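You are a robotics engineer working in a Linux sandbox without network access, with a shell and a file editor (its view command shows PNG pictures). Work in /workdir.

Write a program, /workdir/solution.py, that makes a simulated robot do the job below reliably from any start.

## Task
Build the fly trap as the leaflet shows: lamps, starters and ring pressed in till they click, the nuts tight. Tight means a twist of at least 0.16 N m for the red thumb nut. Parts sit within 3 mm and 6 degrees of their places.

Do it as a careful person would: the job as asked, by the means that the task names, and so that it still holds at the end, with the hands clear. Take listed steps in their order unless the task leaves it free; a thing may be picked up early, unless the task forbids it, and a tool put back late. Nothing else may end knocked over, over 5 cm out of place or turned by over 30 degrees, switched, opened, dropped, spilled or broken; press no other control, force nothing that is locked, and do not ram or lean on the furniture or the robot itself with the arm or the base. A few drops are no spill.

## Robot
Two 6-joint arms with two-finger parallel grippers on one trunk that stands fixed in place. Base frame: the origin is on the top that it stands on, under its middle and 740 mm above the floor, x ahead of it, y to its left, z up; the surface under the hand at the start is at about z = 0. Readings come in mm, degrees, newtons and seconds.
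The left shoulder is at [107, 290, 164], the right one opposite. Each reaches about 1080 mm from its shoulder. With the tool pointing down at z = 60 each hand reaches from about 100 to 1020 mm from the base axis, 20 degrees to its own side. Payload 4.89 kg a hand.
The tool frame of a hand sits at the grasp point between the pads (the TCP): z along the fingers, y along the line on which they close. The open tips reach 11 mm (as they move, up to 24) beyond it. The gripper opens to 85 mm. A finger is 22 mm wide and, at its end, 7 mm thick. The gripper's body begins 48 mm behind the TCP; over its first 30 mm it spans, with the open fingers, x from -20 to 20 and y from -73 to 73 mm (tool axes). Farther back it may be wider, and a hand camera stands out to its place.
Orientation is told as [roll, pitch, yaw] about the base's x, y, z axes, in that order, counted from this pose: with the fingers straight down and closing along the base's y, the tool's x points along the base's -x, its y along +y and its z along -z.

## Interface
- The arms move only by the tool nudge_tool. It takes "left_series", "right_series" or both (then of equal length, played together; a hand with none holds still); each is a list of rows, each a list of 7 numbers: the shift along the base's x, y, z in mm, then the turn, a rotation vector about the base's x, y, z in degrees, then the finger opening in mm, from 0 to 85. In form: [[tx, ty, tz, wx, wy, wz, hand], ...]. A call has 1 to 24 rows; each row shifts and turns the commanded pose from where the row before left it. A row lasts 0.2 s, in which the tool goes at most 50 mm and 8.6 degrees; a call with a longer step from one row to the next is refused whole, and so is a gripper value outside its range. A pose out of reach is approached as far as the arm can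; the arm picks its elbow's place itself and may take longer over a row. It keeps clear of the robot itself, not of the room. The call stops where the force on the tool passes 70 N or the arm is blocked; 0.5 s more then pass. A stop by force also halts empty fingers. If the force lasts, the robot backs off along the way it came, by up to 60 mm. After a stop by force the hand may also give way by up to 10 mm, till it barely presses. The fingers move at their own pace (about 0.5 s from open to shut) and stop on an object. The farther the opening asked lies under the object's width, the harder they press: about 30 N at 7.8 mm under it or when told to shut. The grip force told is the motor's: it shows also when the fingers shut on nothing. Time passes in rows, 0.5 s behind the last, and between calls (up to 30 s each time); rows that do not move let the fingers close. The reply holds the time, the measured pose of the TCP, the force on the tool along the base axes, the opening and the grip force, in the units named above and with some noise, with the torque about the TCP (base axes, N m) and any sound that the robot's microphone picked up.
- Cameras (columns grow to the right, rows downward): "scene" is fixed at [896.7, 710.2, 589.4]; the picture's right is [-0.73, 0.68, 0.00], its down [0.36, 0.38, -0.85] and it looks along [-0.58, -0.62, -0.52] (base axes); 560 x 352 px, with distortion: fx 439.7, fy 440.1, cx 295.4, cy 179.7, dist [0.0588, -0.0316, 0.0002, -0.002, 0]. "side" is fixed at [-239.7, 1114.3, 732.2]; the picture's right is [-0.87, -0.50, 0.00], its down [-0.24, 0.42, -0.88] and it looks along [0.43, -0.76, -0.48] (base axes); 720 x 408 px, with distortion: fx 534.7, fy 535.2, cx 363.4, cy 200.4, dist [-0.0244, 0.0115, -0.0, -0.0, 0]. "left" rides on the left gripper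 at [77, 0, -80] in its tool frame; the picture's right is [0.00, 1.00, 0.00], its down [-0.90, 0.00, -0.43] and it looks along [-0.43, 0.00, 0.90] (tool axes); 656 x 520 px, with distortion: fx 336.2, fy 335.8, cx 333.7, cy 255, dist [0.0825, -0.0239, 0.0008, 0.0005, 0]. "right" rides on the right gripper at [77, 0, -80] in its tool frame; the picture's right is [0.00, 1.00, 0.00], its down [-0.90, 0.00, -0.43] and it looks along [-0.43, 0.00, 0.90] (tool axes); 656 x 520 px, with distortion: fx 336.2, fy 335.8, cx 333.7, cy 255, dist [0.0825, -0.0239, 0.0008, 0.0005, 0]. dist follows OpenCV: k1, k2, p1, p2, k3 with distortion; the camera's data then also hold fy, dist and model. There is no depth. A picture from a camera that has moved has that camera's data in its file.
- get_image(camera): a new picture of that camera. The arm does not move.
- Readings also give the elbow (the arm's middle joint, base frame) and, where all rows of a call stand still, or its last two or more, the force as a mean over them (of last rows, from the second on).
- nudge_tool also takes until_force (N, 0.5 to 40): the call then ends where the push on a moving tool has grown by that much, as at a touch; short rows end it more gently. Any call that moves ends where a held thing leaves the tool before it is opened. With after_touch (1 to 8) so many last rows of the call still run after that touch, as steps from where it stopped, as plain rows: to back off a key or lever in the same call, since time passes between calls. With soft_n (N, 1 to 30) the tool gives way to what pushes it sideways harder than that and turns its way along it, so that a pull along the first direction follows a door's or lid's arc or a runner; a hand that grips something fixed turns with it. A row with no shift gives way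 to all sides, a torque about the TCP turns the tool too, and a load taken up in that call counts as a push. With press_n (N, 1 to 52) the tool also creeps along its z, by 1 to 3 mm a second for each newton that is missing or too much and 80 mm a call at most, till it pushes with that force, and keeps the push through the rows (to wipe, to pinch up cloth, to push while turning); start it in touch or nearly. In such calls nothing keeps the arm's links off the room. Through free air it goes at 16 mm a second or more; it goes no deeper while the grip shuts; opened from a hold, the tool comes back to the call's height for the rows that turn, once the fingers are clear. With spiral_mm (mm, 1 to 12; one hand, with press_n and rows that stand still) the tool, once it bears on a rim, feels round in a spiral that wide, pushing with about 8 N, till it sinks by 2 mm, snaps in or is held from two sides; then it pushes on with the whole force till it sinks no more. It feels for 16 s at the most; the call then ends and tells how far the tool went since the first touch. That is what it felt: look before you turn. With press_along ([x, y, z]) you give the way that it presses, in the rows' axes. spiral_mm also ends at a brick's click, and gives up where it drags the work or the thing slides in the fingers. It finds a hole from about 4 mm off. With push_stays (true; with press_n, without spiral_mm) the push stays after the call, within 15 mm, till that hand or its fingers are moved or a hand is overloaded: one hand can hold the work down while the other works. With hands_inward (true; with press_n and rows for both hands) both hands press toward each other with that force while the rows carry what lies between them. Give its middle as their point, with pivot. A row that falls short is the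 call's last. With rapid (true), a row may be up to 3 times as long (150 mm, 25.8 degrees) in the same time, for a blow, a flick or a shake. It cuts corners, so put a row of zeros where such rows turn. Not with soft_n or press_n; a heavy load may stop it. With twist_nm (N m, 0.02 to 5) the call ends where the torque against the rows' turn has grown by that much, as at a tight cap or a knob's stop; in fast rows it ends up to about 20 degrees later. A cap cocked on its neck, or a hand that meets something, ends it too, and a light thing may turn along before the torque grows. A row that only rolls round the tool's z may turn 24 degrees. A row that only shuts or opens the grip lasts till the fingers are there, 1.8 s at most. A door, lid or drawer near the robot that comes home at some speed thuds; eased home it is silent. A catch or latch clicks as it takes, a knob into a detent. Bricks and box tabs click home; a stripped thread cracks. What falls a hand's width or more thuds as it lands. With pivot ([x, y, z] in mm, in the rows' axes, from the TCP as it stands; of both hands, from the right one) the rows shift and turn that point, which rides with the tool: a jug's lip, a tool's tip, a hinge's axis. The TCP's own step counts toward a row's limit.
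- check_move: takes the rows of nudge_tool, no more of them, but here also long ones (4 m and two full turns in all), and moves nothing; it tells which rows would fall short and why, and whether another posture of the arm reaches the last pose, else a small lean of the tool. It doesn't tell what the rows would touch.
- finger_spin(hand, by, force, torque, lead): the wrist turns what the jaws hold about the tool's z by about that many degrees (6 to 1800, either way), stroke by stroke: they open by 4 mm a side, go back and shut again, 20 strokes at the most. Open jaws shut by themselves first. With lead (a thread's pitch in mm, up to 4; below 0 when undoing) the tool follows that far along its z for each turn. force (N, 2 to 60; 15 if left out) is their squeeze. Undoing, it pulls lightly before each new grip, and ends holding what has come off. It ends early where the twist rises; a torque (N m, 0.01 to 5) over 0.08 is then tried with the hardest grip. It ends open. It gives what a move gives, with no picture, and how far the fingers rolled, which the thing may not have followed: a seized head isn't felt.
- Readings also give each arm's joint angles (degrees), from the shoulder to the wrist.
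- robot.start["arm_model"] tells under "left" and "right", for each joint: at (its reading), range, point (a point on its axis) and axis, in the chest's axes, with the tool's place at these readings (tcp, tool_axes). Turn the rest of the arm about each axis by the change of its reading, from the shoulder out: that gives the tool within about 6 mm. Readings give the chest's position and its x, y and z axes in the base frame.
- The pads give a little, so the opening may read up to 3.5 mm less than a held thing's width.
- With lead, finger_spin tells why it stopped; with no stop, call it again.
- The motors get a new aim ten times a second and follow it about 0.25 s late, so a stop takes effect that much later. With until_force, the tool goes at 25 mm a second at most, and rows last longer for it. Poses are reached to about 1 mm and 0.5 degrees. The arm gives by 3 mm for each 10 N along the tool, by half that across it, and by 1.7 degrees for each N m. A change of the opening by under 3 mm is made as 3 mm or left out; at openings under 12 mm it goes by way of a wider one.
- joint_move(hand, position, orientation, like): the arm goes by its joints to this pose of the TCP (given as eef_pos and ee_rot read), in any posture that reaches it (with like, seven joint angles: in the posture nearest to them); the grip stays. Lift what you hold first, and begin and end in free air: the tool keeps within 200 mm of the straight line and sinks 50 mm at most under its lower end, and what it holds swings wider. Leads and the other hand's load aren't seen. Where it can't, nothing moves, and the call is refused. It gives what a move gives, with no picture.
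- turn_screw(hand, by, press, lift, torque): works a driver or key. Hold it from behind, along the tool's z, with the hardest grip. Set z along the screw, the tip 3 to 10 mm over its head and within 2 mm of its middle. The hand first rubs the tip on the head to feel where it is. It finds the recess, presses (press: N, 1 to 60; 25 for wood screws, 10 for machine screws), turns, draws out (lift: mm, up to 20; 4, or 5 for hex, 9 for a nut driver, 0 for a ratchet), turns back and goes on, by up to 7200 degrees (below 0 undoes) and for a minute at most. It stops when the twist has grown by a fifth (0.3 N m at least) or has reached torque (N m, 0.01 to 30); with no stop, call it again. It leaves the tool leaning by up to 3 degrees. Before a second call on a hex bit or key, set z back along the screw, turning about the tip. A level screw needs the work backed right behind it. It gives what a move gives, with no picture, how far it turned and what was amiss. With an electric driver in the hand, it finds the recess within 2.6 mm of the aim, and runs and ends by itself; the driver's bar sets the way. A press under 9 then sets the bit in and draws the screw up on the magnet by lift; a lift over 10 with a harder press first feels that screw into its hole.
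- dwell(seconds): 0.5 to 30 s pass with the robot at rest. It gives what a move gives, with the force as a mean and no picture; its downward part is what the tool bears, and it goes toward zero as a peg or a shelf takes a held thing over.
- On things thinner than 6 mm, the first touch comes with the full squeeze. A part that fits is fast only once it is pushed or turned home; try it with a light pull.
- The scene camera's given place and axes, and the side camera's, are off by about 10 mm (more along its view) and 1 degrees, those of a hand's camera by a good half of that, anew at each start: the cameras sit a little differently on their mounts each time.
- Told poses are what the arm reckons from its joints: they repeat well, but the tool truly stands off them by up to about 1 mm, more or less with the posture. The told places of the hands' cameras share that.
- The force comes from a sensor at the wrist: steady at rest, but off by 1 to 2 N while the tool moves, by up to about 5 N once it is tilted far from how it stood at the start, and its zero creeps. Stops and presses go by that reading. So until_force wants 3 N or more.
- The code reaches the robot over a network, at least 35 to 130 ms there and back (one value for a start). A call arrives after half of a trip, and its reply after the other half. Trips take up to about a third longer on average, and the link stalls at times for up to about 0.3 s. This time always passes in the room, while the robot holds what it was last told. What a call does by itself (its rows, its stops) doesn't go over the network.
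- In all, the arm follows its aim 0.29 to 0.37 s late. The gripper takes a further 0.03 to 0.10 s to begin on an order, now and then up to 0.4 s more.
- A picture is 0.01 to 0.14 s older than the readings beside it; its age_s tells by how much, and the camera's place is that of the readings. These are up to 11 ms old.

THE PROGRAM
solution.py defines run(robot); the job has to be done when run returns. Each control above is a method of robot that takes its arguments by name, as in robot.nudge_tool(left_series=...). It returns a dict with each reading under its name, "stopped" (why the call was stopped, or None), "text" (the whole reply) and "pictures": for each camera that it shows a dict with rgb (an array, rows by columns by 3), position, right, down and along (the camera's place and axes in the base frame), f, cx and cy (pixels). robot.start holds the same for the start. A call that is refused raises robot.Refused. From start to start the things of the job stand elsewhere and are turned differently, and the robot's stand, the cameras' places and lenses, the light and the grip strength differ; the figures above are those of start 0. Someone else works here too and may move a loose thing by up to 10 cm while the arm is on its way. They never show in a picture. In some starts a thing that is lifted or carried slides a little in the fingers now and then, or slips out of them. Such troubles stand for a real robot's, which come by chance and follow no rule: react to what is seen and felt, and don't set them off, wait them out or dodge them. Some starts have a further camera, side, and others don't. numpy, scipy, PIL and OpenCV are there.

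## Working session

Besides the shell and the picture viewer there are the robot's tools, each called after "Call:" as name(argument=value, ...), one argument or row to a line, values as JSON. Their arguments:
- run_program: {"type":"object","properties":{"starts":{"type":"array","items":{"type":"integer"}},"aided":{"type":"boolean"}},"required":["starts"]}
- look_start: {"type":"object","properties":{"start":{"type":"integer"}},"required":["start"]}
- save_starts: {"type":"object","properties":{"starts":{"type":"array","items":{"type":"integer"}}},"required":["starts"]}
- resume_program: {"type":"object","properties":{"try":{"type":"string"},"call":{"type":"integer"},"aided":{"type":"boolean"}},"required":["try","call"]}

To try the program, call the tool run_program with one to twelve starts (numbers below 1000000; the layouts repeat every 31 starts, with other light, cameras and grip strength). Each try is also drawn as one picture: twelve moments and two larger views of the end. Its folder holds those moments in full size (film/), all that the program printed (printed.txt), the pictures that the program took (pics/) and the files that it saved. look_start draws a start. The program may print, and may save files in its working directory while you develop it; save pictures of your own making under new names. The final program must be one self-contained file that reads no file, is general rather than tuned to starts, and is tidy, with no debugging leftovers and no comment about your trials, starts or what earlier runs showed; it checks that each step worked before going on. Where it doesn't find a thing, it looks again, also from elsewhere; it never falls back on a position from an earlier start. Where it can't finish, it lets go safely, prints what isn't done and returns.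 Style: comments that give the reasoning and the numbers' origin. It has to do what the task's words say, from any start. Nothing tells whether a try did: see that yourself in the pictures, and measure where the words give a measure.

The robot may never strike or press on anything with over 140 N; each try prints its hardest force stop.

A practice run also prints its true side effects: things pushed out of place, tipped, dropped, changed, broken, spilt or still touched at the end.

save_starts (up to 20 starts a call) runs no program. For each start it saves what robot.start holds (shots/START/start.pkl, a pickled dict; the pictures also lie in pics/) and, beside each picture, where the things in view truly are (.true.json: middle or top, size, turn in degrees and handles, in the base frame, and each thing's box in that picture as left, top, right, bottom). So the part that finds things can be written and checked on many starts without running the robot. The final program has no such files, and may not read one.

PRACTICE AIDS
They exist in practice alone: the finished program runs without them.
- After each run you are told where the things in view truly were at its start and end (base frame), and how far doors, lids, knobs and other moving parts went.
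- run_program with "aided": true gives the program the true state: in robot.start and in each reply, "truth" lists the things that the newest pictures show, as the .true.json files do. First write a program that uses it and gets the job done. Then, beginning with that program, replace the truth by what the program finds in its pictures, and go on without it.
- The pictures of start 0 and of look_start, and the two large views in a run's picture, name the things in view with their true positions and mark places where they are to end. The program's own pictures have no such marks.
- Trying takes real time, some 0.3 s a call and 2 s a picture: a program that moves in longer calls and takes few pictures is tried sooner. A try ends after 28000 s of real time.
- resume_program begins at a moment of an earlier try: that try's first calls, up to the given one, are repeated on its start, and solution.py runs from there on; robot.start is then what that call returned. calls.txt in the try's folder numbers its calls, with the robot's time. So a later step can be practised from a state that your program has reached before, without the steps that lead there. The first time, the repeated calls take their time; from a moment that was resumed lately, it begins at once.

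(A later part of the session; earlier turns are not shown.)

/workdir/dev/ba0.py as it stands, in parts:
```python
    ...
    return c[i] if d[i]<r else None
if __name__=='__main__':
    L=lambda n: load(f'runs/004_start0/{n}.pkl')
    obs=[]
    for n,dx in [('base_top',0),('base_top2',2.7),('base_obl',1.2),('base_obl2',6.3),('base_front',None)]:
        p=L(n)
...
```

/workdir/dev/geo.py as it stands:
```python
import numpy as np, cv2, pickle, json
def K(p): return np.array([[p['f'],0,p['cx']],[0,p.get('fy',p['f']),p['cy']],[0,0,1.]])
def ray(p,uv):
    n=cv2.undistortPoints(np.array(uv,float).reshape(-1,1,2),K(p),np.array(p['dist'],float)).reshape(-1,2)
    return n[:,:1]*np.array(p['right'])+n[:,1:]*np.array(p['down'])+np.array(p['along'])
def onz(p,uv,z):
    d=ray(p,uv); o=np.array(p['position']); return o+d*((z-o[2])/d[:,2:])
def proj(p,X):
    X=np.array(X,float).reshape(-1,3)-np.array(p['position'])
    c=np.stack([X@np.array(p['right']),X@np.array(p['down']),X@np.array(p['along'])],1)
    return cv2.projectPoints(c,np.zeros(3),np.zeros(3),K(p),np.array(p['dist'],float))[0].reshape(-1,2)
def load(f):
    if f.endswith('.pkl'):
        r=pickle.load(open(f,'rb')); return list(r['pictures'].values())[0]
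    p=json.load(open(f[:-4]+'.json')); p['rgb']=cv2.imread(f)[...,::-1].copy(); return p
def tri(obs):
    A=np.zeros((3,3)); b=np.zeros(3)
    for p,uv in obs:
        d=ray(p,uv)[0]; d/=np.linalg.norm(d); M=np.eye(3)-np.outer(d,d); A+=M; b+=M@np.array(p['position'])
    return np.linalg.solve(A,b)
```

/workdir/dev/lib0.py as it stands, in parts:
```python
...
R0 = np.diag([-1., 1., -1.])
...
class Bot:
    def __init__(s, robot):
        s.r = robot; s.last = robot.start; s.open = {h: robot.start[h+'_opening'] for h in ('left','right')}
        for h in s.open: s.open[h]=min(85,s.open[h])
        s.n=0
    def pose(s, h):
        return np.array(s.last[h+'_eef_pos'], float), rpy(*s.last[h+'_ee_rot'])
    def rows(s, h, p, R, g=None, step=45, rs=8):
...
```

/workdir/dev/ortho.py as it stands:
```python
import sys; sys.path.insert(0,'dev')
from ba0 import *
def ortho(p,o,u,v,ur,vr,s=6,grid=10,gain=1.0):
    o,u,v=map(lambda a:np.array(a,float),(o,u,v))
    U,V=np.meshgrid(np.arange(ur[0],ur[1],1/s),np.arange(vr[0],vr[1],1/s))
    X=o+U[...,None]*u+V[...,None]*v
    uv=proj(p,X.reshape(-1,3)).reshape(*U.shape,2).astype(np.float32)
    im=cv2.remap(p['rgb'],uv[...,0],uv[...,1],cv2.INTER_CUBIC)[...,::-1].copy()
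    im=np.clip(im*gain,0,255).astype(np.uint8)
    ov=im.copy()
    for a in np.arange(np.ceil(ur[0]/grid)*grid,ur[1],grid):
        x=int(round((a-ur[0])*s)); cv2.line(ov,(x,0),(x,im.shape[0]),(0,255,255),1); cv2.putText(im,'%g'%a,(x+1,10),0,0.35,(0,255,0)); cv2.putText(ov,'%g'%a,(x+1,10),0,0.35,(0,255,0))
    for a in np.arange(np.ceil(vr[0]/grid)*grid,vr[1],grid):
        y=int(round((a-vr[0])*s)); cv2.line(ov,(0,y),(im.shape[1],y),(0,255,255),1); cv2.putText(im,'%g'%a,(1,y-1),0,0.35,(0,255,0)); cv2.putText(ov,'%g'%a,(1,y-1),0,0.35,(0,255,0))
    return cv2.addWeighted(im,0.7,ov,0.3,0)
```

View /workdir/tmp/m1.png

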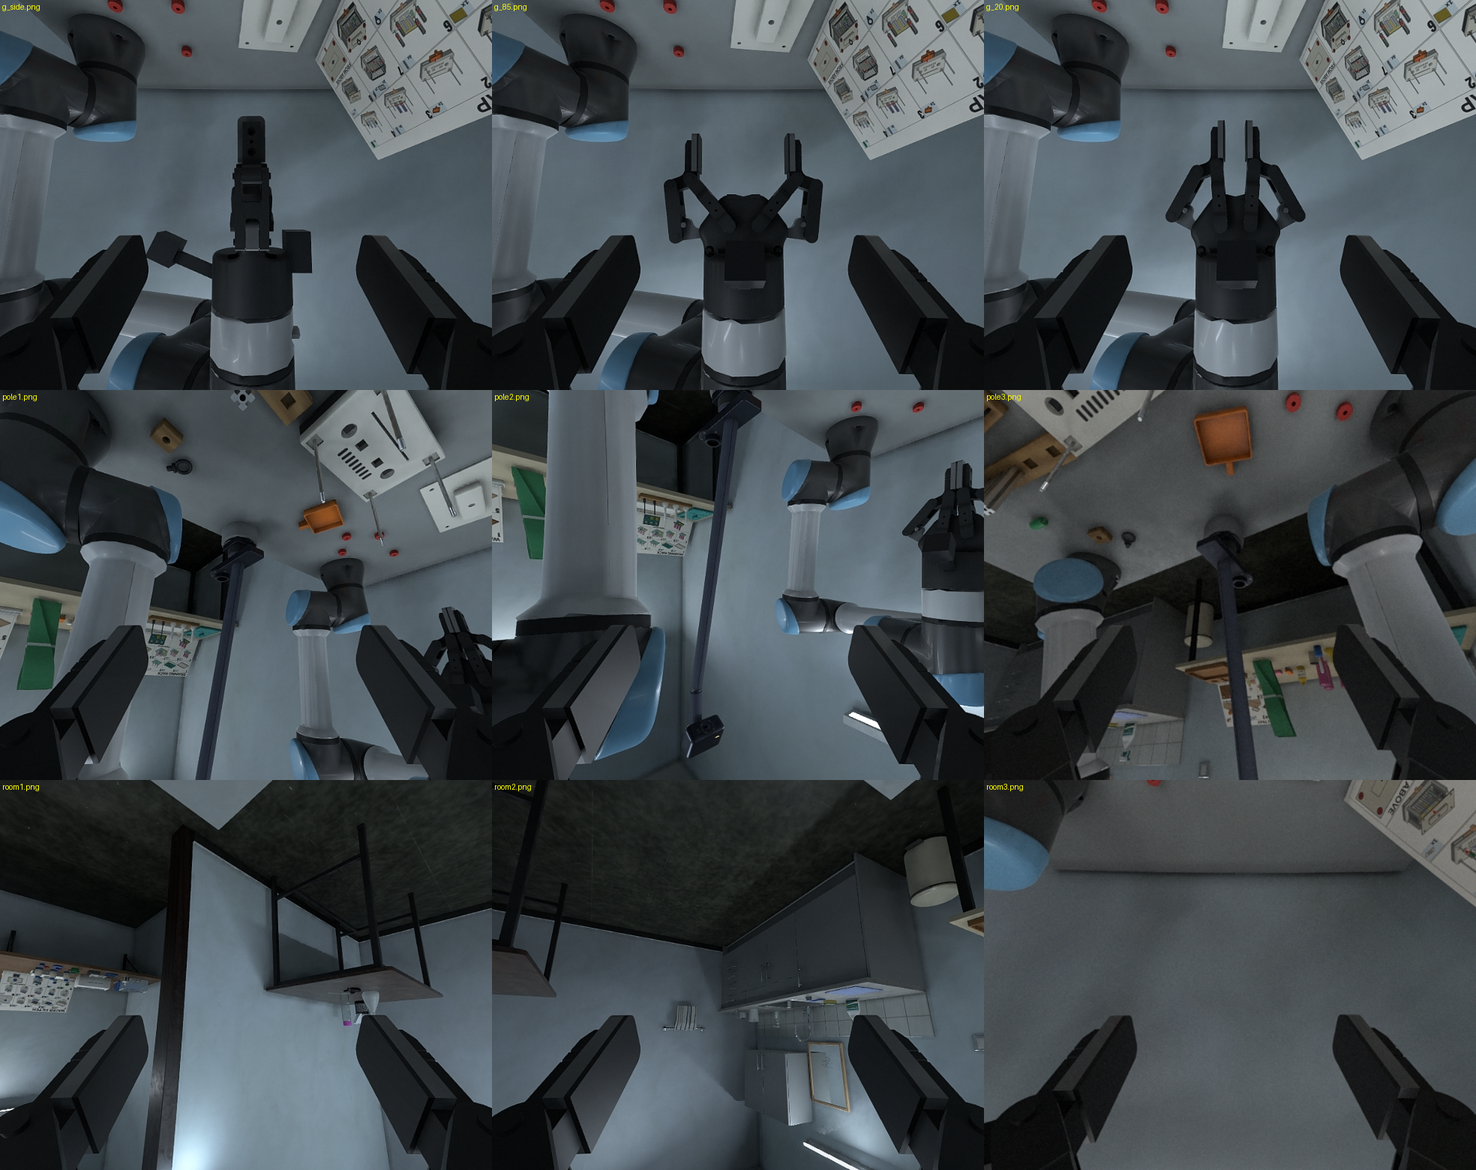

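```bash
cd /workdir; python3 -c "
import sys; sys.path.insert(0,'dev')
from ortho import *
L=lambda n: load(f'runs/005_start0/{n}.pkl')
ims=[ortho(L(n),[380.4,-100.3,330.4],[1,0,0],[0,0,-1],(-110,110),(-200,40),2.2,20,2.0) for n in ['g_side','g_85','g_40','g_0']]
cv2.imwrite('tmp/o.png',np.hstack(ims))
s=4/3
p1,p2,p3=L('pole1'),L('pole2'),L('pole3')
print('foot',onz(p1,[(240*s,(530-390)*s)],20),onz(p3,[((1224-984)*s,(522-390)*s)],20))
print('clamp',tri([(p1,(224*s,(577-390)*s)),(p3,((1241-984)*s,(579-390)*s)),(p2,((711-492)*s,(437-390)*s))]))
for p,uv in ((p1,(205*s,(775-390)*s)),(p2,((697-492)*s,(690-390)*s)),(p3,((1248-984)*s,(775-390)*s)),(p3,((1228-984)*s,(590-390)*s)),(p1,(232*s,(590-390)*s))):
    d=ray(p,[uv])[0]; o=p['position']; print(o+d*(0-o[1])/d[1])
print('wall',onz(L('room3'),[(100*s,91*s),(400*s,92*s)],0))
p=load('runs/004_start0/base_obl.pkl'); print('far edge',onz(p,[(330,470),(500,470)],0))
print('left',onz(L('room1'),[(218*s,48*s)],0),onz(L('room2'),[((890-492)*s,18*s)],0))
"

```

```text
foot [[36.3921317  26.82573676 20.        ]] [[ 44.98078505 -20.88274973  20.        ]]
clamp [-77.36895284   1.63164549 104.57559645]
[-108.05395541    0.          576.13481848]
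[-155.63959826    0.          774.87694231]
[-89.71411113   0.         497.52142662]
[-13.25563211   0.         174.14705094]
[-29.98854584   0.         167.72767259]
wall [[   7.76587826 -641.35214617    0.        ]
 [ 702.40136337 -643.86962431    0.        ]]
far edge [[761.38839867 -21.24991072   0.        ]
 [754.34033679 221.87652935   0.        ]]
left [[7.40009390e+02 6.38631467e+02 5.68434189e-14]] [[-38.21772787 636.64637286   0.        ]]
```

View /workdir/tmp/o.png

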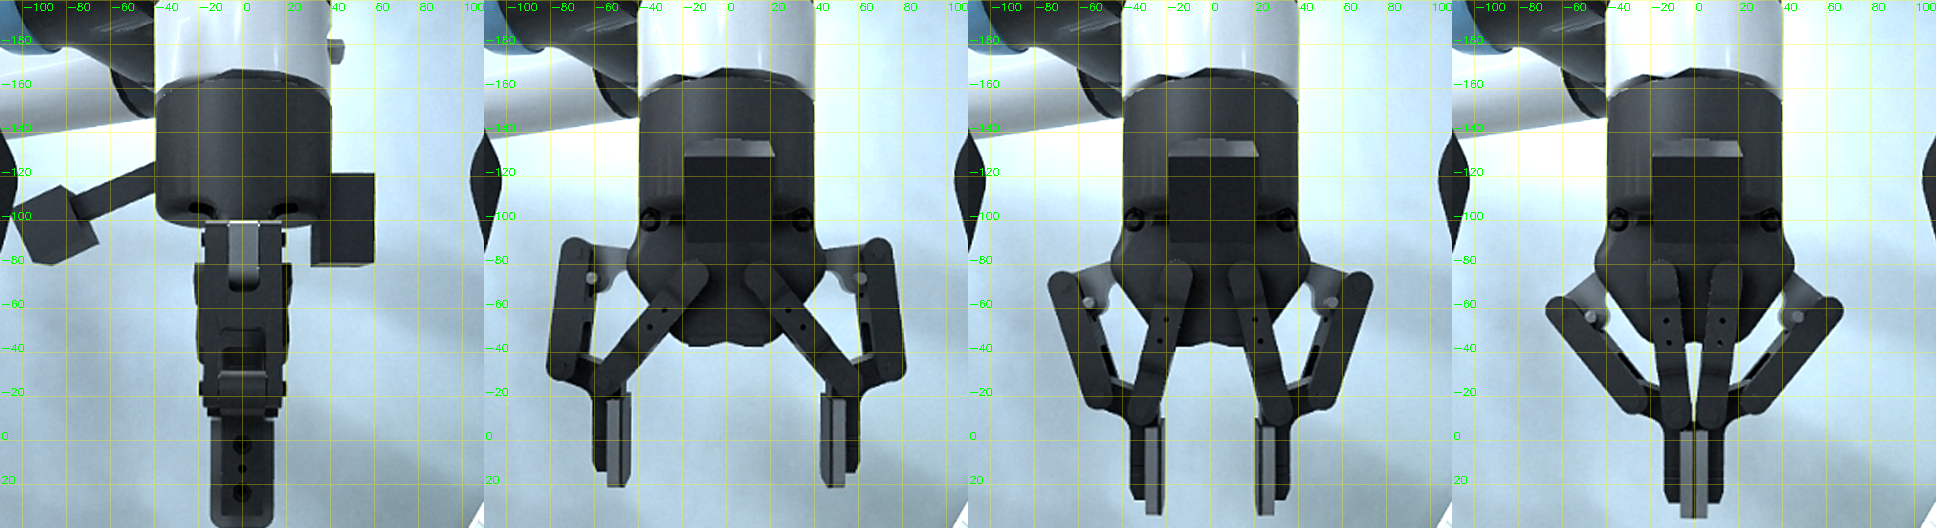

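```bash
cd /workdir
python3 -c "
import sys; sys.path.insert(0,'dev')
from geo import *
np.set_printoptions(linewidth=200)
L=lambda n: load(f'runs/004_start0/{n}.pkl')['rgb']
print(L('starter')[240,303:321].T); print(L('starter')[240,357:372].T); print(L('tray')[250,228:246].T); print(L('nuts')[247,334:350].T); print(L('base_top')[219,298:314].T);print(L('lamp')[280,305:375:2].T)
"
python3 - <<'E'
from PIL import Image
D='/workdir/runs/004_start0/'
cr=[('lamp',(235,100,435,380)),('lamp2',(240,90,420,340)),('ring',(165,105,285,225)),('ring2',(170,85,290,205)),('posts',(300,220,420,285)),('base_top2',(140,160,230,235)),('nut',(305,165,355,220)),('tray',(35,215,125,295))]
M=Image.new('RGB',(1700,900)); pos=[(0,0),(600,0),(1150,0),(1150,360),(1150,720),(600,700-50),(1520,0),(1480,200)]
for (n,b),p in zip(cr,pos):
    im=Image.open(D+n+'.png').crop(b); k=3 if n!='tray' else 2; im=im.resize((im.size[0]*k,im.size[1]*k),Image.BICUBIC).point(lambda v:min(255,int(v*1.5))); M.paste(im,p)
M.save('/workdir/tmp/m1.png')
E
```

```text
[[63 64 62 61 60 57 55 50 49 44 34 30 29 28 29 29 30 30]
 [72 73 70 69 68 65 63 61 68 76 76 77 80 81 83 84 85 86]
 [76 77 74 73 72 69 67 62 63 62 54 52 53 54 55 56 56 56]]
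[[26 24 24 25 25 29 41 37 42 44 42 42 45 45 45]
 [69 66 66 65 62 62 66 52 50 50 48 49 51 52 52]
 [45 43 43 43 42 45 55 47 51 52 51 52 54 54 54]]
[[ 44  44  43  42  44  49  67  91 106 116 115 113 107  95  90  87  87  87]
 [ 46  46  44  42  41  40  47  57  62  67  63  63  59  48  44  42  42  43]
 [ 45  47  46  44  41  35  34  34  30  33  29  26  21  12  10   9  10  13]]
[[51 48 47 46 45 47 52 57 68 83 90 89 87 89 86 87]
 [53 51 49 48 45 44 38 30 24 29 30 30 28 29 27 29]
 [54 50 47 47 45 45 38 28 23 27 30 28 28 29 25 26]]
[[146 146 146 144 145 148 135  92  35  12  15  17  17  18  23  24]
 [146 146 146 144 146 147 135  94  36  11  15  18  19  19  24  25]
 [141 142 141 139 140 142 131  90  34  13  17  19  18  18  23  24]]
[[ 71  66  65  62  59  53  51  48  87  91  96  98 101 124 106 108 111 114 114 116 113 106  98  88  81   0   6   3  35  67  76  86  91  96 214]
 [ 79  73  73  68  65  60  58  56  99 105 111 114 118 142 124 126 130 133 134 136 134 126 116 104  92   4   9   6  43  80  91 101 108 112 231]
 [ 84  78  77  72  69  65  63  70 133 149 157 162 166 189 174 178 183 187 188 189 187 179 169 154 130  18  12  11  67 122 139 152 159 159 255]]
```

View /workdir/tmp/m1.png

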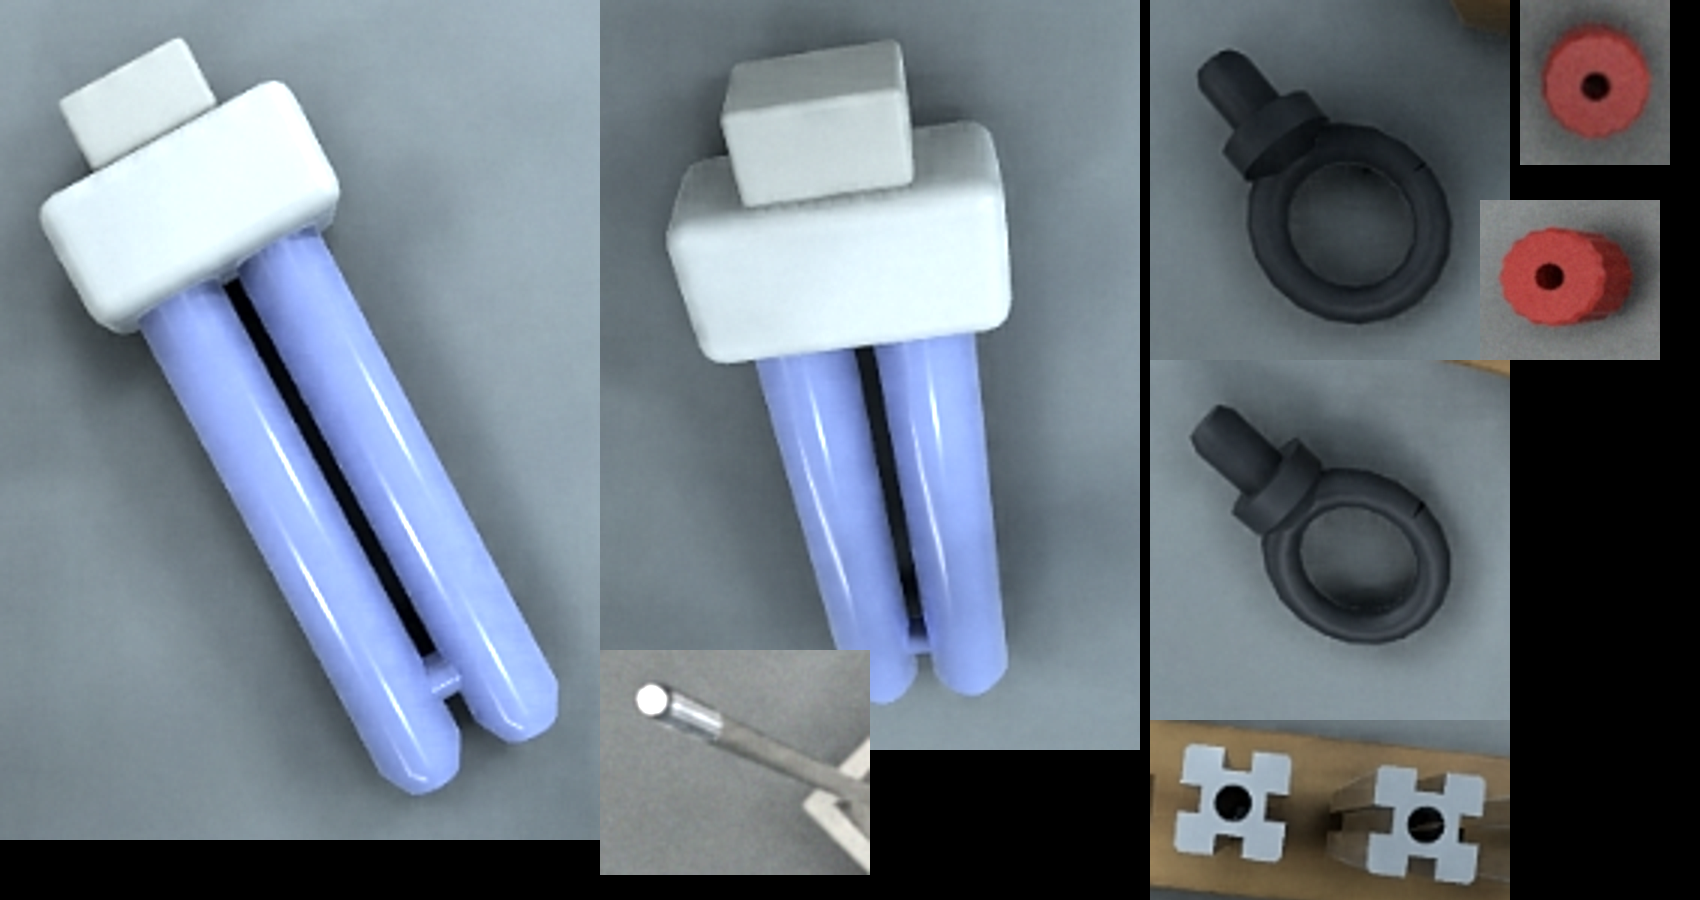

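```bash
cd /workdir; mkdir -p src; cat > src/a_geometry.py <<'E'
import itertools
import math

import cv2
import numpy as np
from scipy.spatial.transform import Rotation

# ----------------------------------------------------------------------------
# Poses (4 x 4 matrices, mm and degrees) and boxes
# ----------------------------------------------------------------------------
X, Y, Z = np.eye(3)
inv = np.linalg.inv
norm = np.linalg.norm


def frame(position=(0, 0, 0), axes=None):
    pose = np.eye(4)
    pose[:3, 3] = position
    if axes is not None:
        pose[:3, :3] = axes
    return pose


def shift(x=0.0, y=0.0, z=0.0):
    return frame((x, y, z))


def turn(x=0.0, y=0.0, z=0.0):
    """Pose turned by this rotation vector."""
    return frame(axes=cv2.Rodrigues(np.radians([x, y, z], dtype=float))[0])


def displaced(values):
    """Pose from three shifts and a rotation vector."""
    return shift(*values[:3]) @ turn(*values[3:6])


def apply(pose, points):
    return np.asarray(points, float) @ pose[:3, :3].T + pose[:3, 3]


def unit(vectors):
    return vectors / np.maximum(norm(vectors, axis=-1, keepdims=True), 1e-9)


def rotation_between(start, end):
    """Rotation vector, in the outer frame, that turns one pose into another."""
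    return Rotation.from_matrix(end[:3, :3] @ start[:3, :3].T).as_rotvec(degrees=True)


def heading(vector):
    return math.degrees(math.atan2(vector[1], vector[0]))


def angle_between(a, b):
    return math.degrees(math.acos(np.clip(unit(a) @ unit(b), -1, 1)))


def wrap(angle, period=360.0):
    return (angle + period / 2) % period - period / 2


CORNERS = np.array(list(itertools.product((-1, 1), repeat=3)), float)


class Boxes:
    """Oriented boxes, for both collision and line-of-sight tests."""

    def __init__(self, middles=(), halves=(), axes=None):
        self.middles = np.reshape(middles, (-1, 3)).astype(float)
        self.halves = np.reshape(halves, (-1, 3)).astype(float)
        self.axes = np.tile(np.eye(3), (len(self), 1, 1)) if axes is None else axes

    @staticmethod
    def spanning(*spans):
        """From (x0, x1, y0, y1, z0, z1) rows."""
        spans = np.reshape(spans, (-1, 3, 2)).astype(float)
        return Boxes(spans.mean(2), abs(spans[..., 1] - spans[..., 0]) / 2)

    def __len__(self):
        return len(self.middles)

    def __add__(self, other):
        return Boxes(np.vstack([self.middles, other.middles]), np.vstack([self.halves, other.halves]),
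                     np.vstack([self.axes, other.axes]))

    def __getitem__(self, which):
        return Boxes(self.middles[which], self.halves[which], self.axes[which].reshape(-1, 3, 3))

    def at(self, pose):
        return Boxes(apply(pose, self.middles), self.halves, pose[:3, :3] @ self.axes)

    def grown(self, margin):
        return Boxes(self.middles, np.maximum(self.halves + margin, 0.05), self.axes)

    def corners(self):
        local = CORNERS[None] * self.halves[:, None]
        return (local @ self.axes.transpose(0, 2, 1) + self.middles[:, None]).reshape(-1, 3)

    def local(self, points):
        return (points[None] - self.middles[:, None]) @ self.axes

    def hide(self, eye, points, beyond=1.0):
        """[box, point]: the box cuts the line of sight (slab test), up to `beyond` times its length."""
        start = self.local(eye[None])
        way = self.local(points) - start
        way = np.where(abs(way) < 1e-9, 1e-9, way)
        one, two = (-self.halves[:, None] - start) / way, (self.halves[:, None] - start) / way
        enter, leave = np.minimum(one, two).max(2), np.maximum(one, two).min(2)
        return (enter < leave) & (enter < beyond) & (leave > 0)

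    def gap_to_balls(self, balls):
        """Least distance to balls given as (x, y, z, radius) rows."""
        if not len(self) or not len(balls):
            return math.inf
        outside = abs(self.local(balls[:, :3])) - self.halves[:, None]
        return (norm(np.maximum(outside, 0), axis=2) + np.minimum(outside.max(2), 0) - balls[:, 3]).min()

    def gap(self, other, care=40.0):
        """Least gap to other boxes along the 15 separating axes; at most `care`."""
        if not len(self) or not len(other):
            return care
        i, j = np.nonzero(norm(np.maximum(abs(other.local(self.middles)) - other.halves[:, None], 0), axis=2).T
                          < norm(self.halves, axis=1)[:, None] + care)
        if not len(i):
            return care
        a, b = self.axes[i].transpose(0, 2, 1), other.axes[j].transpose(0, 2, 1)
        crossed = np.cross(a[:, :, None], b[:, None]).reshape(-1, 9, 3)
        crossed = np.where(norm(crossed, axis=2, keepdims=True) > 1e-3, unit(crossed), a[:, :1])
        tried = np.concatenate([a, b, crossed], axis=1)
        apart = abs(tried @ (self.middles[i] - other.middles[j])[..., None])
        apart -= abs(tried @ self.axes[i]) @ self.halves[i][..., None]
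        apart -= abs(tried @ other.axes[j]) @ other.halves[j][..., None]
        return min(care, apart.max(1).min())
E
cat > src/b_edges.py <<'E'
# ----------------------------------------------------------------------------
# Shapes and their edges in a picture
# ----------------------------------------------------------------------------
# A tint weighs R, G, B (the table reads 1, 1, 1) so that the inside of an edge scores higher than the
# outside. A fourth entry of 1 accepts an edge of either sense, where the background can be anything.
DARK = (-0.33, -0.34, -0.33, 0)
BRIGHT = (0.33, 0.34, 0.33, 0)
GREY = (0.33, 0.34, 0.33, 1)
GREEN = (-1.0, 1.3, -0.3, 0)
RED = (0.7, -0.7, 0.0, 0)
ORANGE = (0.7, -0.2, -0.5, 0)
YELLOW = (-0.3, 0.8, -0.5, 0)
BLUE = (-0.8, -0.2, 1.0, 0)


def along_polygon(corners, step):
    """Points about `step` apart on a closed polygon, with the way that it runs there."""
    ways = np.roll(corners, -1, 0) - corners
    lengths = norm(ways, axis=1)
    ends = np.cumsum(lengths)
    count = max(8, int(ends[-1] / step))
    at = (np.arange(count) + 0.5) * ends[-1] / count
    side = np.searchsorted(ends, at)
    tangents = unit(ways[side])
    return corners[side] + tangents * (at - ends[side] + lengths[side])[:, None], tangents


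class Hull:
    """The outline of a convex piece. `own` lists the shape's boxes that the piece itself fills."""

    def __init__(self, points, tint, own=()):
        self.points, self.tint, self.own = np.asarray(points, float), tint, own

    def edges(self, eye, step):
        middle = self.points.mean(0)
        ahead = unit(middle - eye)
        right = unit(np.cross(ahead, np.eye(3)[abs(ahead).argmin()]))
        seen = (self.points - eye) @ np.array([right, np.cross(ahead, right), ahead]).T
        if seen[:, 2].min() < 5:
            return np.zeros((3, 0, 3))
        rim = cv2.convexHull((seen[:, :2] / seen[:, 2:] * 1000).astype(np.float32), returnPoints=False).ravel()
        points, tangents = along_polygon(self.points[rim], step)
        # Stretches that run almost along the line of sight shrink to a dot in the picture.
        normals = np.cross(tangents, unit(points - eye))
        keep = norm(normals, axis=1) > 0.35
        normals = unit(normals) * np.sign(((points - middle) * normals).sum(1))[:, None]
        return points[keep], tangents[keep], normals[keep]


class Tube:
    """Both outlines of a round bar or ring, given points on its middle line."""

    def __init__(self, line, radius, tint, own=()):
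        self.line, self.radius, self.tint, self.own = np.asarray(line, float), radius, tint, own

    def edges(self, eye, step):
        tangents = unit(np.gradient(self.line, axis=0))
        normals = np.cross(tangents, unit(self.line - eye))
        keep = norm(normals, axis=1) > 0.2
        keep[np.arange(len(keep)) % max(1, round(step / norm(self.line[1] - self.line[0]))) > 0] = False
        line, tangents, normals = self.line[keep], tangents[keep], unit(normals[keep])
        normals = np.vstack([normals, -normals])
        return np.vstack([line, line]) + normals * self.radius, np.vstack([tangents, tangents]), normals


class Mark:
    """A closed, flat outline on a face: a hole's rim or a print. It runs anticlockwise as seen from outside."""

    def __init__(self, corners, tint, own=()):
        self.corners, self.tint, self.own = np.asarray(corners, float), tint, own
        self.facing = unit(np.cross(self.corners, np.roll(self.corners, -1, 0)).sum(0))

    def edges(self, eye, step):
        points, tangents = along_polygon(self.corners, step)
        keep = unit(eye - points) @ self.facing > 0.2
        return points[keep], tangents[keep], np.cross(tangents, self.facing)[keep]


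def circle(radius, z, x=0.0, y=0.0, count=24):
    angles = np.arange(count) * 2 * math.pi / count
    return np.c_[x + radius * np.cos(angles), y + radius * np.sin(angles), np.full(count, z)]


def rectangle(half_x, half_y, z, x=0.0, y=0.0, radius=0.0):
    arcs = circle(radius, z, count=12)[[[0, 1, 2, 3], [3, 4, 5, 6], [6, 7, 8, 9], [9, 10, 11, 0]]]
    signs = np.array([[1, 1, 0], [-1, 1, 0], [-1, -1, 0], [1, -1, 0]])
    points = arcs + (signs * [half_x - radius, half_y - radius, 0] + [x, y, 0])[:, None]
    return points.reshape(-1, 3) if radius else points[:, 0]


def block(half_x, half_y, z0, z1, radius=0.0, x=0.0, y=0.0):
    """Corner points of a box whose edges are rounded by `radius`."""
    levels = [(z0, 1.0), (z0 + 0.3 * radius, 0.3), (z0 + radius, 0.0),
              (z1 - radius, 0.0), (z1 - 0.3 * radius, 0.3), (z1, 1.0)] if radius else [(z0, 0), (z1, 0)]
    return np.vstack([rectangle(half_x - k * radius, half_y - k * radius, z, x, y, radius * (1 - k))
                      for z, k in levels])


def lathe(*profile, x=0.0, y=0.0):
    """Points of a round body from (radius, z) pairs."""
    return np.vstack([circle(radius, z, x, y) for radius, z in profile])


def upright(z0, z1, x=0.0, y=0.0):
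    return np.linspace((x, y, z0), (x, y, z1), int(z1 - z0) + 1)


class Shape:
    """What a thing looks like (pieces) and the room that it takes (boxes)."""

    def __init__(self, pieces, boxes):
        self.pieces, self.boxes = pieces, boxes

    def edges(self, eye, step):
        """Points, tangents, outward normals and tints of the edges that the shape itself leaves in view."""
        found = []
        for piece in self.pieces:
            points, tangents, normals = piece.edges(eye, step)
            others = self.boxes[[k for k in range(len(self.boxes)) if k not in piece.own]]
            # An outline that has more of the shape right behind it doesn't show the tint's contrast.
            behind = 1.0 if isinstance(piece, Mark) else 9.0
            keep = ~others.hide(eye, points + 0.7 * normals, behind).any(0)
            found.append(np.c_[points, tangents, normals, np.tile(piece.tint, (len(points), 1))][keep])
        found = np.vstack(found)
        return found[:, :3], found[:, 3:6], found[:, 6:9], found[:, 9:]


class Shot:
    """A hand camera's picture, with colours scaled so that the grey table reads about 1, 1, 1."""

    def __init__(self, picture, eye, tool, opening):
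        self.eye, self.tool, self.opening = eye, tool, opening
        self.lens = np.array([[picture["f"], 0, picture["cx"]],
                              [0, picture.get("fy", picture["f"]), picture["cy"]], [0, 0, 1.0]])
        self.distortion = np.array(picture.get("dist", np.zeros(5)), float)
        rgb = picture["rgb"].astype(np.float32)
        some = rgb[::4, ::4].reshape(-1, 3)
        greyish = some[(some.min(1) > 0.62 * some.max(1)) & (some.min(1) > 40)]
        white = np.median(greyish, 0) if len(greyish) > 200 else np.full(3, 90.0)
        self.rgb = cv2.GaussianBlur(rgb / white.astype(np.float32), (0, 0), 0.6)
        self.height, self.width = rgb.shape[:2]

    def pixels(self, seen):
        """Pixels of points given in the camera's frame (OpenCV's lens model)."""
        depth = np.maximum(seen[..., 2], 1e-3)
        # Beyond a slope of 1.5 a point is far outside the picture, where the polynomial folds back.
        x, y = np.clip(seen[..., 0] / depth, -1.5, 1.5), np.clip(seen[..., 1] / depth, -1.5, 1.5)
        k1, k2, p1, p2, k3 = self.distortion
        r2 = np.minimum(x * x + y * y, 2.0)
        radial = 1 + r2 * (k1 + r2 * (k2 + r2 * k3))
        u = x * radial + 2 * p1 * x * y + p2 * (r2 + 2 * x * x)
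        v = y * radial + p1 * (r2 + 2 * y * y) + 2 * p2 * x * y
        return np.stack([u * self.lens[0, 0] + self.lens[0, 2], v * self.lens[1, 1] + self.lens[1, 2]], -1)

    def project(self, points):
        return self.pixels(apply(inv(self.eye), points))

    def rays(self, pixels):
        flat = cv2.undistortPoints(np.reshape(pixels, (-1, 1, 2)).astype(float), self.lens, self.distortion)
        return np.c_[flat.reshape(-1, 2), np.ones(len(flat))] @ self.eye[:3, :3].T

    def on_level(self, pixels, z):
        rays = self.rays(pixels)
        return self.eye[:3, 3] + rays * (z - self.eye[2, 3]) / np.minimum(rays[:, 2:], -1e-3)

    def inside(self, pixels, border):
        return ((pixels > border) & (pixels < np.array([self.width, self.height]) - 1 - border)).all(-1)

    def colours(self, pixels):
        pixels = pixels.astype(np.float32)
        return cv2.remap(self.rgb, pixels[..., 0], pixels[..., 1], cv2.INTER_CUBIC, borderMode=cv2.BORDER_REPLICATE)


class Trace:
    """A shape's edge points in one shot, each with the edge strength found along its normal."""
    STEP = 0.5    # px between samples along a normal

    def __init__(self, shot, shape, place, blinds, values, reach):
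        self.shot, self.place = shot, place
        seen_from = place(values)
        eye = inv(seen_from)[:3, 3]
        spacing = 3.0 * max(norm(shape.boxes.middles.mean(0) - eye), 80.0) / shot.lens[0, 0]
        points, tangents, normals, tints = shape.edges(eye, spacing)
        seen = apply(seen_from, points)
        pixels = shot.pixels(seen)
        keep = shot.inside(pixels, 4) & (seen[:, 2] > 20) & ~blinds.hide(np.zeros(3), seen).any(0)
        self.points, self.start, tints = points[keep], pixels[keep], tints[keep]
        along = unit(self.pixels(values, tangents[keep] * 0.1) - self.start)
        outward = self.pixels(values, normals[keep] * 0.1) - self.start
        self.normals = unit(outward - along * (outward * along).sum(1, keepdims=True))
        self.offsets = np.arange(-reach, reach + 0.01, self.STEP)
        self.strength = np.zeros((len(self.points), len(self.offsets)))
        if len(self.points):
            wider = np.arange(-reach - 1, reach + 1.01, self.STEP)
            spots = self.start[:, None] + self.normals[:, None] * wider[:, None]
            colours = sum(shot.colours(spots + k * along[:, None]) for k in (-1, 0, 1)) / 3
            level = (colours * tints[:, None, :3]).sum(2)
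            fall = level[:, :-4] + level[:, 1:-3] - level[:, 3:-1] - level[:, 4:]
            self.strength = np.where(tints[:, 3:] > 0, abs(fall), fall) / 2

    def pixels(self, values, offsets=0.0):
        return self.shot.pixels(apply(self.place(values), self.points + offsets))

    def moved(self, values):
        """How far each point has moved along its normal since the trace was taken."""
        return ((self.pixels(values) - self.start) * self.normals).sum(1)

    def edges(self, spread):
        """Offset of the likeliest edge for each point, to a fraction of a pixel, and a weight of 0 to 1."""
        s = self.strength
        peaks = np.zeros(s.shape, bool)
        peaks[:, 1:-1] = (s[:, 1:-1] >= s[:, :-2]) & (s[:, 1:-1] > s[:, 2:])
        merit = np.where(peaks, clearness(s) * np.exp(-0.5 * (self.offsets / spread) ** 2), 0)
        best, rows = np.clip(merit.argmax(1), 1, s.shape[1] - 2), np.arange(len(s))
        before, top, after = s[rows, best - 1], s[rows, best], s[rows, best + 1]
        fraction = np.clip(0.5 * (before - after) / np.minimum(before - 2 * top + after, -1e-6), -0.5, 0.5)
        return self.offsets[best] + fraction * self.STEP, np.where(merit.max(1) > 0, clearness(top), 0)


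def clearness(strength):
    """0 for grain (under 0.03 of the table's brightness), rising toward 1 for a plain edge."""
    above = np.maximum(strength - 0.03, 0)
    return above / (above + 0.08)


class Fit:
    """Moves shapes until their edges lie on those in the pictures.

    A job is (shot, shape, place, blinds): place(values) is the shape's pose in the camera's frame, and blinds
    are the boxes, in that frame, that may hide it. `sigma` says how far each value may stray from 0.
    `sweep` maps a few values to (range, step) for a first exhaustive search, which steps over false edges.
    """
    EDGE_NOISE = 1.0    # px; neighbouring points share their errors, so this is well above one point's scatter

    def __init__(self, jobs, sigma, sweep=None, start=None):
        self.jobs, self.sigma = jobs, np.array(sigma, float)
        self.values = np.zeros(len(sigma)) if start is None else np.array(start, float)
        self.count, self.share, self.shares, self.doubt = 0, 0.0, [0.0] * len(jobs), self.sigma
        if sweep:
            self.search(sweep)
        for reach in (4.0, 3.0, 2.0, 2.0):
            self.refine(reach)

    def trace(self, reach):
        return [Trace(*job, self.values, reach) for job in self.jobs]

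    def slopes(self, traces):
        here = np.concatenate([t.moved(self.values) for t in traces])
        nudged = [np.concatenate([t.moved(self.values + step) for t in traces])
                  for step in 0.01 * np.eye(len(self.values))]
        return here, (np.array(nudged) - here).T / 0.01

    def search(self, sweep):
        slopes = self.slopes(self.trace(1.0))[1][:, list(sweep)]
        if not len(slopes):
            return
        widest = norm(slopes * [span for span, _ in sweep.values()], axis=1)
        reach = float(min(40, math.ceil(np.percentile(widest, 90)) + 2))
        merit = clearness(np.vstack([t.strength for t in self.trace(reach)])).astype(np.float32)
        merit = cv2.GaussianBlur(merit, (7, 1), 1.2)
        grid = np.array(list(itertools.product(*[np.linspace(-span, span, 2 * round(span / step) + 1)
                                                 for span, step in sweep.values()])))
        some = np.arange(0, len(merit), 1 + len(merit) // 300)
        columns = np.rint((grid @ slopes[some].T + reach) / Trace.STEP).astype(int)
        scores = merit[some, np.clip(columns, 0, merit.shape[1] - 1)].mean(1)
        scores -= 0.01 * ((grid / [span for span, _ in sweep.values()]) ** 2).sum(1)
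        self.values[list(sweep)] += grid[scores.argmax()]

    def refine(self, reach):
        traces = self.trace(reach)
        found = [t.edges(reach / 1.5) for t in traces]
        targets, weights = (np.concatenate(column) for column in zip(*found))
        self.count = len(targets)
        if self.count < 5:
            return
        for _ in range(3):
            here, slopes = self.slopes(traces)
            trust = weights / (1 + ((targets - here) / (reach / 4)) ** 2) ** 2 / self.EDGE_NOISE ** 2
            stiffness = slopes.T @ (slopes * trust[:, None]) + np.diag(self.sigma ** -2.0)
            self.values += np.linalg.solve(stiffness, slopes.T @ (trust * (targets - here))
                                           - self.values / self.sigma ** 2)
        matched = [(abs(at - t.moved(self.values)) < 1.0) & (weight > 0.25) for t, (at, weight) in zip(traces, found)]
        self.shares = [m.mean() if len(m) else 0.0 for m in matched]
        self.share = np.concatenate(matched).mean()
        self.doubt = np.sqrt(np.diag(inv(stiffness)))
E
cat > dev/dv.py <<'E'
# loads the solution's modules into one namespace + debug helpers
import glob,pickle,json,os,sys
import numpy as np
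np.set_printoptions(precision=2,suppress=True,linewidth=170)
for _f in sorted(glob.glob('/workdir/src/*.py')): exec(compile(open(_f).read(),_f,'exec'))
def _told(p):
    return frame(p['position'],Rotation.from_matrix(np.stack([p['right'],p['down'],p['along']],1)).as_matrix())
def _tool(r,h): return frame(r[h+'_eef_pos'],Rotation.from_euler('xyz',r[h+'_ee_rot'],degrees=True).as_matrix()@np.diag([-1.,1,-1]))
def loadshot(f,fix=np.zeros(6)):
    r=pickle.load(open(f,'rb')); h,p=list(r['pictures'].items())[0]
    s=Shot(p,_told(p)@displaced(fix),_tool(r,h),r[h+'_opening']); s.told=_told(p); s.side=h; return s
def overlay(fit,k=0,zoom=3,crop=True,pad=25):
    t=fit.trace(2.0)[k]; at,w=t.edges(1.3); s=t.shot
    im=np.clip(s.rgb*110,0,255).astype(np.uint8)[...,::-1]
    a=np.zeros(2,int); b=np.array([s.width,s.height])
    if crop and len(t.start): a=np.maximum(t.start.min(0)-pad,0).astype(int); b=np.minimum(t.start.max(0)+pad,b).astype(int)
    im=cv2.resize(im[a[1]:b[1],a[0]:b[0]],None,fx=zoom,fy=zoom,interpolation=cv2.INTER_CUBIC)
    for p,o,ww in zip(t.start,at,w):
        q=((p-a+0.5)*zoom-0.5)*8
        cv2.circle(im,(int(q[0]),int(q[1])),8,(0,255,0) if abs(o)<1 and ww>0.25 else (0,0,255),-1,cv2.LINE_AA,3)
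    return im
def sheet(ims,out,W=1600):
    x=y=h=0; P=[]
    for im in ims:
        if x+im.shape[1]>W and x: x=0;y+=h;h=0
        P.append((x,y)); x+=im.shape[1]+2; h=max(h,im.shape[0]+2)
    M=np.zeros((y+h,max(p[0]+i.shape[1] for p,i in zip(P,ims)),3),np.uint8)
    for (x,y),im in zip(P,ims): M[y:y+im.shape[0],x:x+im.shape[1]]=im
    cv2.imwrite(out,M)
E
cat > dev/m1.py <<'E'
exec(open('/workdir/dev/dv.py').read())
def tipz(g): return -33.1+math.sqrt(57.5**2-(g/2-5.65)**2)
def hand(g):
    t=tipz(g); return Boxes.spanning(*[(-11,11,s*g/2,s*(g/2+14),t-38,t) for s in (1,-1)],*[(-20,20,s*(g/2-2),s*(g/2+30),t-60,t-38) for s in (1,-1)])
def blinds(s): return hand(s.opening).grown(3).at(inv(s.eye)@s.tool)
def base(d):
    P=[Mark(rectangle(d['vl'],d['vw'],45,d['vx'],(k-3.5)*d['vp'],d['vw']-.1),DARK,[0]) for k in range(8)]
    for s in (1,-1):
        P+=[Mark(rectangle(d['lx'],d['ly'],45,d['lcx'],s*d['lcy']),DARK,[0]),Mark(circle(d['sr'],45,d['scx'],s*d['scy']),DARK,[0])]
        for t in (1,-1): P.append(Mark(rectangle(d['p'],d['p'],45,t*d['px'],s*d['py']),DARK,[0]))
    P.append(Mark(rectangle(d['cw'],d['cl'],45,d['cx']),DARK,[0]))
    P.append(Hull(block(d['hx'],d['hy'],d['z0'],45,2),BRIGHT,[0]))
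    return Shape(P,Boxes.spanning((-70,70,-110,110,0,45),*[(t*53-4,t*53+4,s*93-4,s*93+4,45,175) for s in (1,-1) for t in (1,-1)]))
def tune(make,d,keys,mkjobs,sigma,start,rounds=3):
    """Gauss-Newton on the shape's dimensions"""
    for r in range(rounds):
        f=Fit(mkjobs(make(d)),sigma,start=start); start=f.values
        tr=f.trace(2.0); fo=[t.edges(1.3) for t in tr]; tg,w=(np.concatenate(c) for c in zip(*fo))
        here,J=f.slopes(tr); cols=[]
        for k in keys:
            e=dict(d); e[k]+=0.1; t2=[Trace(*j,f.values,1.0) for j in mkjobs(make(e))]; c=[]
            for a,b in zip(tr,t2):
                if not len(a.start): continue
                i=(norm(a.start[:,None]-b.start[None],axis=2)+6*norm(a.normals[:,None]-b.normals[None],axis=2)).argmin(1)
                v=((b.start[i]-a.start)*unit(a.normals+b.normals[i])).sum(1)/0.1; c.append(np.clip(v,-8,8))
            cols.append(np.concatenate(c))
        J=np.c_[J,np.array(cols).T]; W=w/(1+(tg/0.7)**2)
        x=np.linalg.solve(J.T@(J*W[:,None])+np.diag(np.r_[np.array(sigma,float)**-2.,np.full(len(keys),0.5)]),J.T@(W*tg)-np.r_[f.values/np.array(sigma)**2,np.zeros(len(keys))])
        for k,v in zip(keys,x[len(sigma):]): d[k]+=v
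        start=start+x[:len(sigma)]
    f=Fit(mkjobs(make(d)),sigma,start=start)
    print({k:round(float(v),2) for k,v in d.items()},f.values,round(f.share,2)); return f
if __name__=='__main__':
    D=dict(vl=9,vw=3,vx=-35,vp=11.8,lx=7,ly=9,lcx=-8,lcy=27,sr=11.7,scx=-8,scy=66,p=10.5,px=53,py=93,cw=1.7,cl=65.7,cx=28,hx=70,hy=110,z0=27)
    S=[loadshot(f'runs/004_start0/{n}.pkl') for n in ['base_top','base_top2','base_obl','base_obl2','base_front']]
    B=shift(376,-0.4,0)
    mk=lambda sh:[(s,sh,(lambda v,s=s:inv(s.told@displaced(v[:6]))@B@displaced([v[6],v[7],0,0,0,v[8]])),blinds(s)) for s in S]
    sg=[10,10,10,1,1,1,10,10,5]
    f=tune(base,D,[k for k in D],mk,sg,[-1.62,5.27,5.82,0.39,0.76,0.16,0,0,0]); print(f.shares,f.doubt)
    sheet([overlay(f,k,2) for k in (0,4)],'tmp/o.png')
    S=[loadshot(f'runs/004_start0/{n}.pkl') for n in ['posts','posts2','rack','rack2','rack3']]
    B=B@displaced([*f.values[6:8],0,0,0,f.values[8]])
    f=Fit(mk(base(D)),[10,10,10,1,1,1,.3,.3,.05],sweep={0:(9,1),1:(9,1),2:(9,3)}); print(f.values,f.shares)
    f=Fit(mk(base(D)),[10,10,10,1,1,1,.3,.3,.05],start=f.values); print(f.values,f.shares)
E
time python3 dev/m1.py; python3 - <<'E'
exec(open('/workdir/dev/dv.py').read())
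for i in range(0,16,2):
    r=pickle.load(open(f'/workdir/shots/{i}/start.pkl','rb'))
    for h in ('left','right'):
        p=r['pictures'][h]; M=inv(_tool(r,h))@_told(p); print(i,h,M[:3,3],M[:3,2],p['f'],p['cx'],p['cy'],p['dist'],p['rgb'].shape)
E
```

```text
0 left [ 78.    0.5 -80.6] [-0.43  0.    0.9 ] 336.2 333.7 255.0 [ 0.08 -0.02  0.    0.    0.  ] (520, 656, 3)
0 right [ 76.76  -0.4  -79.33] [-0.43  0.    0.9 ] 336.2 333.7 255.0 [ 0.08 -0.02  0.    0.    0.  ] (520, 656, 3)
2 left [ 76.7   1.7 -80.6] [-0.43 -0.    0.9 ] 336.2 333.7 255.0 [ 0.08 -0.02  0.    0.    0.  ] (520, 656, 3)
2 right [ 77.8   -0.14 -79.  ] [-0.43 -0.    0.9 ] 336.2 333.7 255.0 [ 0.08 -0.02  0.    0.    0.  ] (520, 656, 3)
4 left [ 75.    0.2 -80.8] [-0.43 -0.    0.9 ] 336.2 333.7 255.0 [ 0.08 -0.02  0.    0.    0.  ] (520, 656, 3)
4 right [ 77.7    0.74 -79.  ] [-0.43 -0.    0.9 ] 336.2 333.7 255.0 [ 0.08 -0.02  0.    0.    0.  ] (520, 656, 3)
6 left [ 78.2   0.5 -80.4] [-0.43 -0.    0.9 ] 336.2 333.7 255.0 [ 0.08 -0.02  0.    0.    0.  ] (520, 656, 3)
6 right [ 76.7  -0.6 -79.3] [-0.43  0.    0.9 ] 336.2 333.7 255.0 [ 0.08 -0.02  0.    0.    0.  ] (520, 656, 3)
8 left [ 78.7   0.4 -80.1] [-0.43  0.    0.9 ] 336.2 333.7 255.0 [ 0.08 -0.02  0.    0.    0.  ] (520, 656, 3)
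8 right [ 76.56  -0.36 -79.13] [-0.43  0.    0.9 ] 336.2 333.7 255.0 [ 0.08 -0.02  0.    0.    0.  ] (520, 656, 3)
10 left [ 75.2   0.5 -80.3] [-0.43  0.    0.9 ] 336.2 333.7 255.0 [ 0.08 -0.02  0.    0.    0.  ] (520, 656, 3)
10 right [ 77.4   0.8 -79. ] [-0.43  0.    0.9 ] 336.2 333.7 255.0 [ 0.08 -0.02  0.    0.    0.  ] (520, 656, 3)
12 left [ 76.2   -1.43 -80.3 ] [-0.43  0.    0.9 ] 336.2 333.7 255.0 [ 0.08 -0.02  0.    0.    0.  ] (520, 656, 3)
12 right [ 76.66   0.4  -79.03] [-0.43  0.    0.9 ] 336.2 333.7 255.0 [ 0.08 -0.02  0.    0.    0.  ] (520, 656, 3)
14 left [ 76.2    1.17 -80.6 ] [-0.43  0.    0.9 ] 336.2 333.7 255.0 [ 0.08 -0.02  0.    0.    0.  ] (520, 656, 3)
14 right [ 77.6    0.24 -79.2 ] [-0.43 -0.    0.9 ] 336.2 333.7 255.0 [ 0.08 -0.02  0.    0.    0.  ] (520, 656, 3)Traceback (most recent call last):
  File "/workdir/dev/m1.py", line 35, in <module>
    S=[loadshot(f'runs/004_start0/{n}.pkl') for n in ['base_top','base_top2','base_obl','base_obl2','base_front']]
       ~~~~~~~~^^^^^^^^^^^^^^^^^^^^^^^^^^^^
  File "<string>", line 11, in loadshot
  File "<string>", line 8, in _tool
KeyError: 'right_eef_pos'

real	0m0.373s
user	0m0.434s
sys	0m0.060s
```

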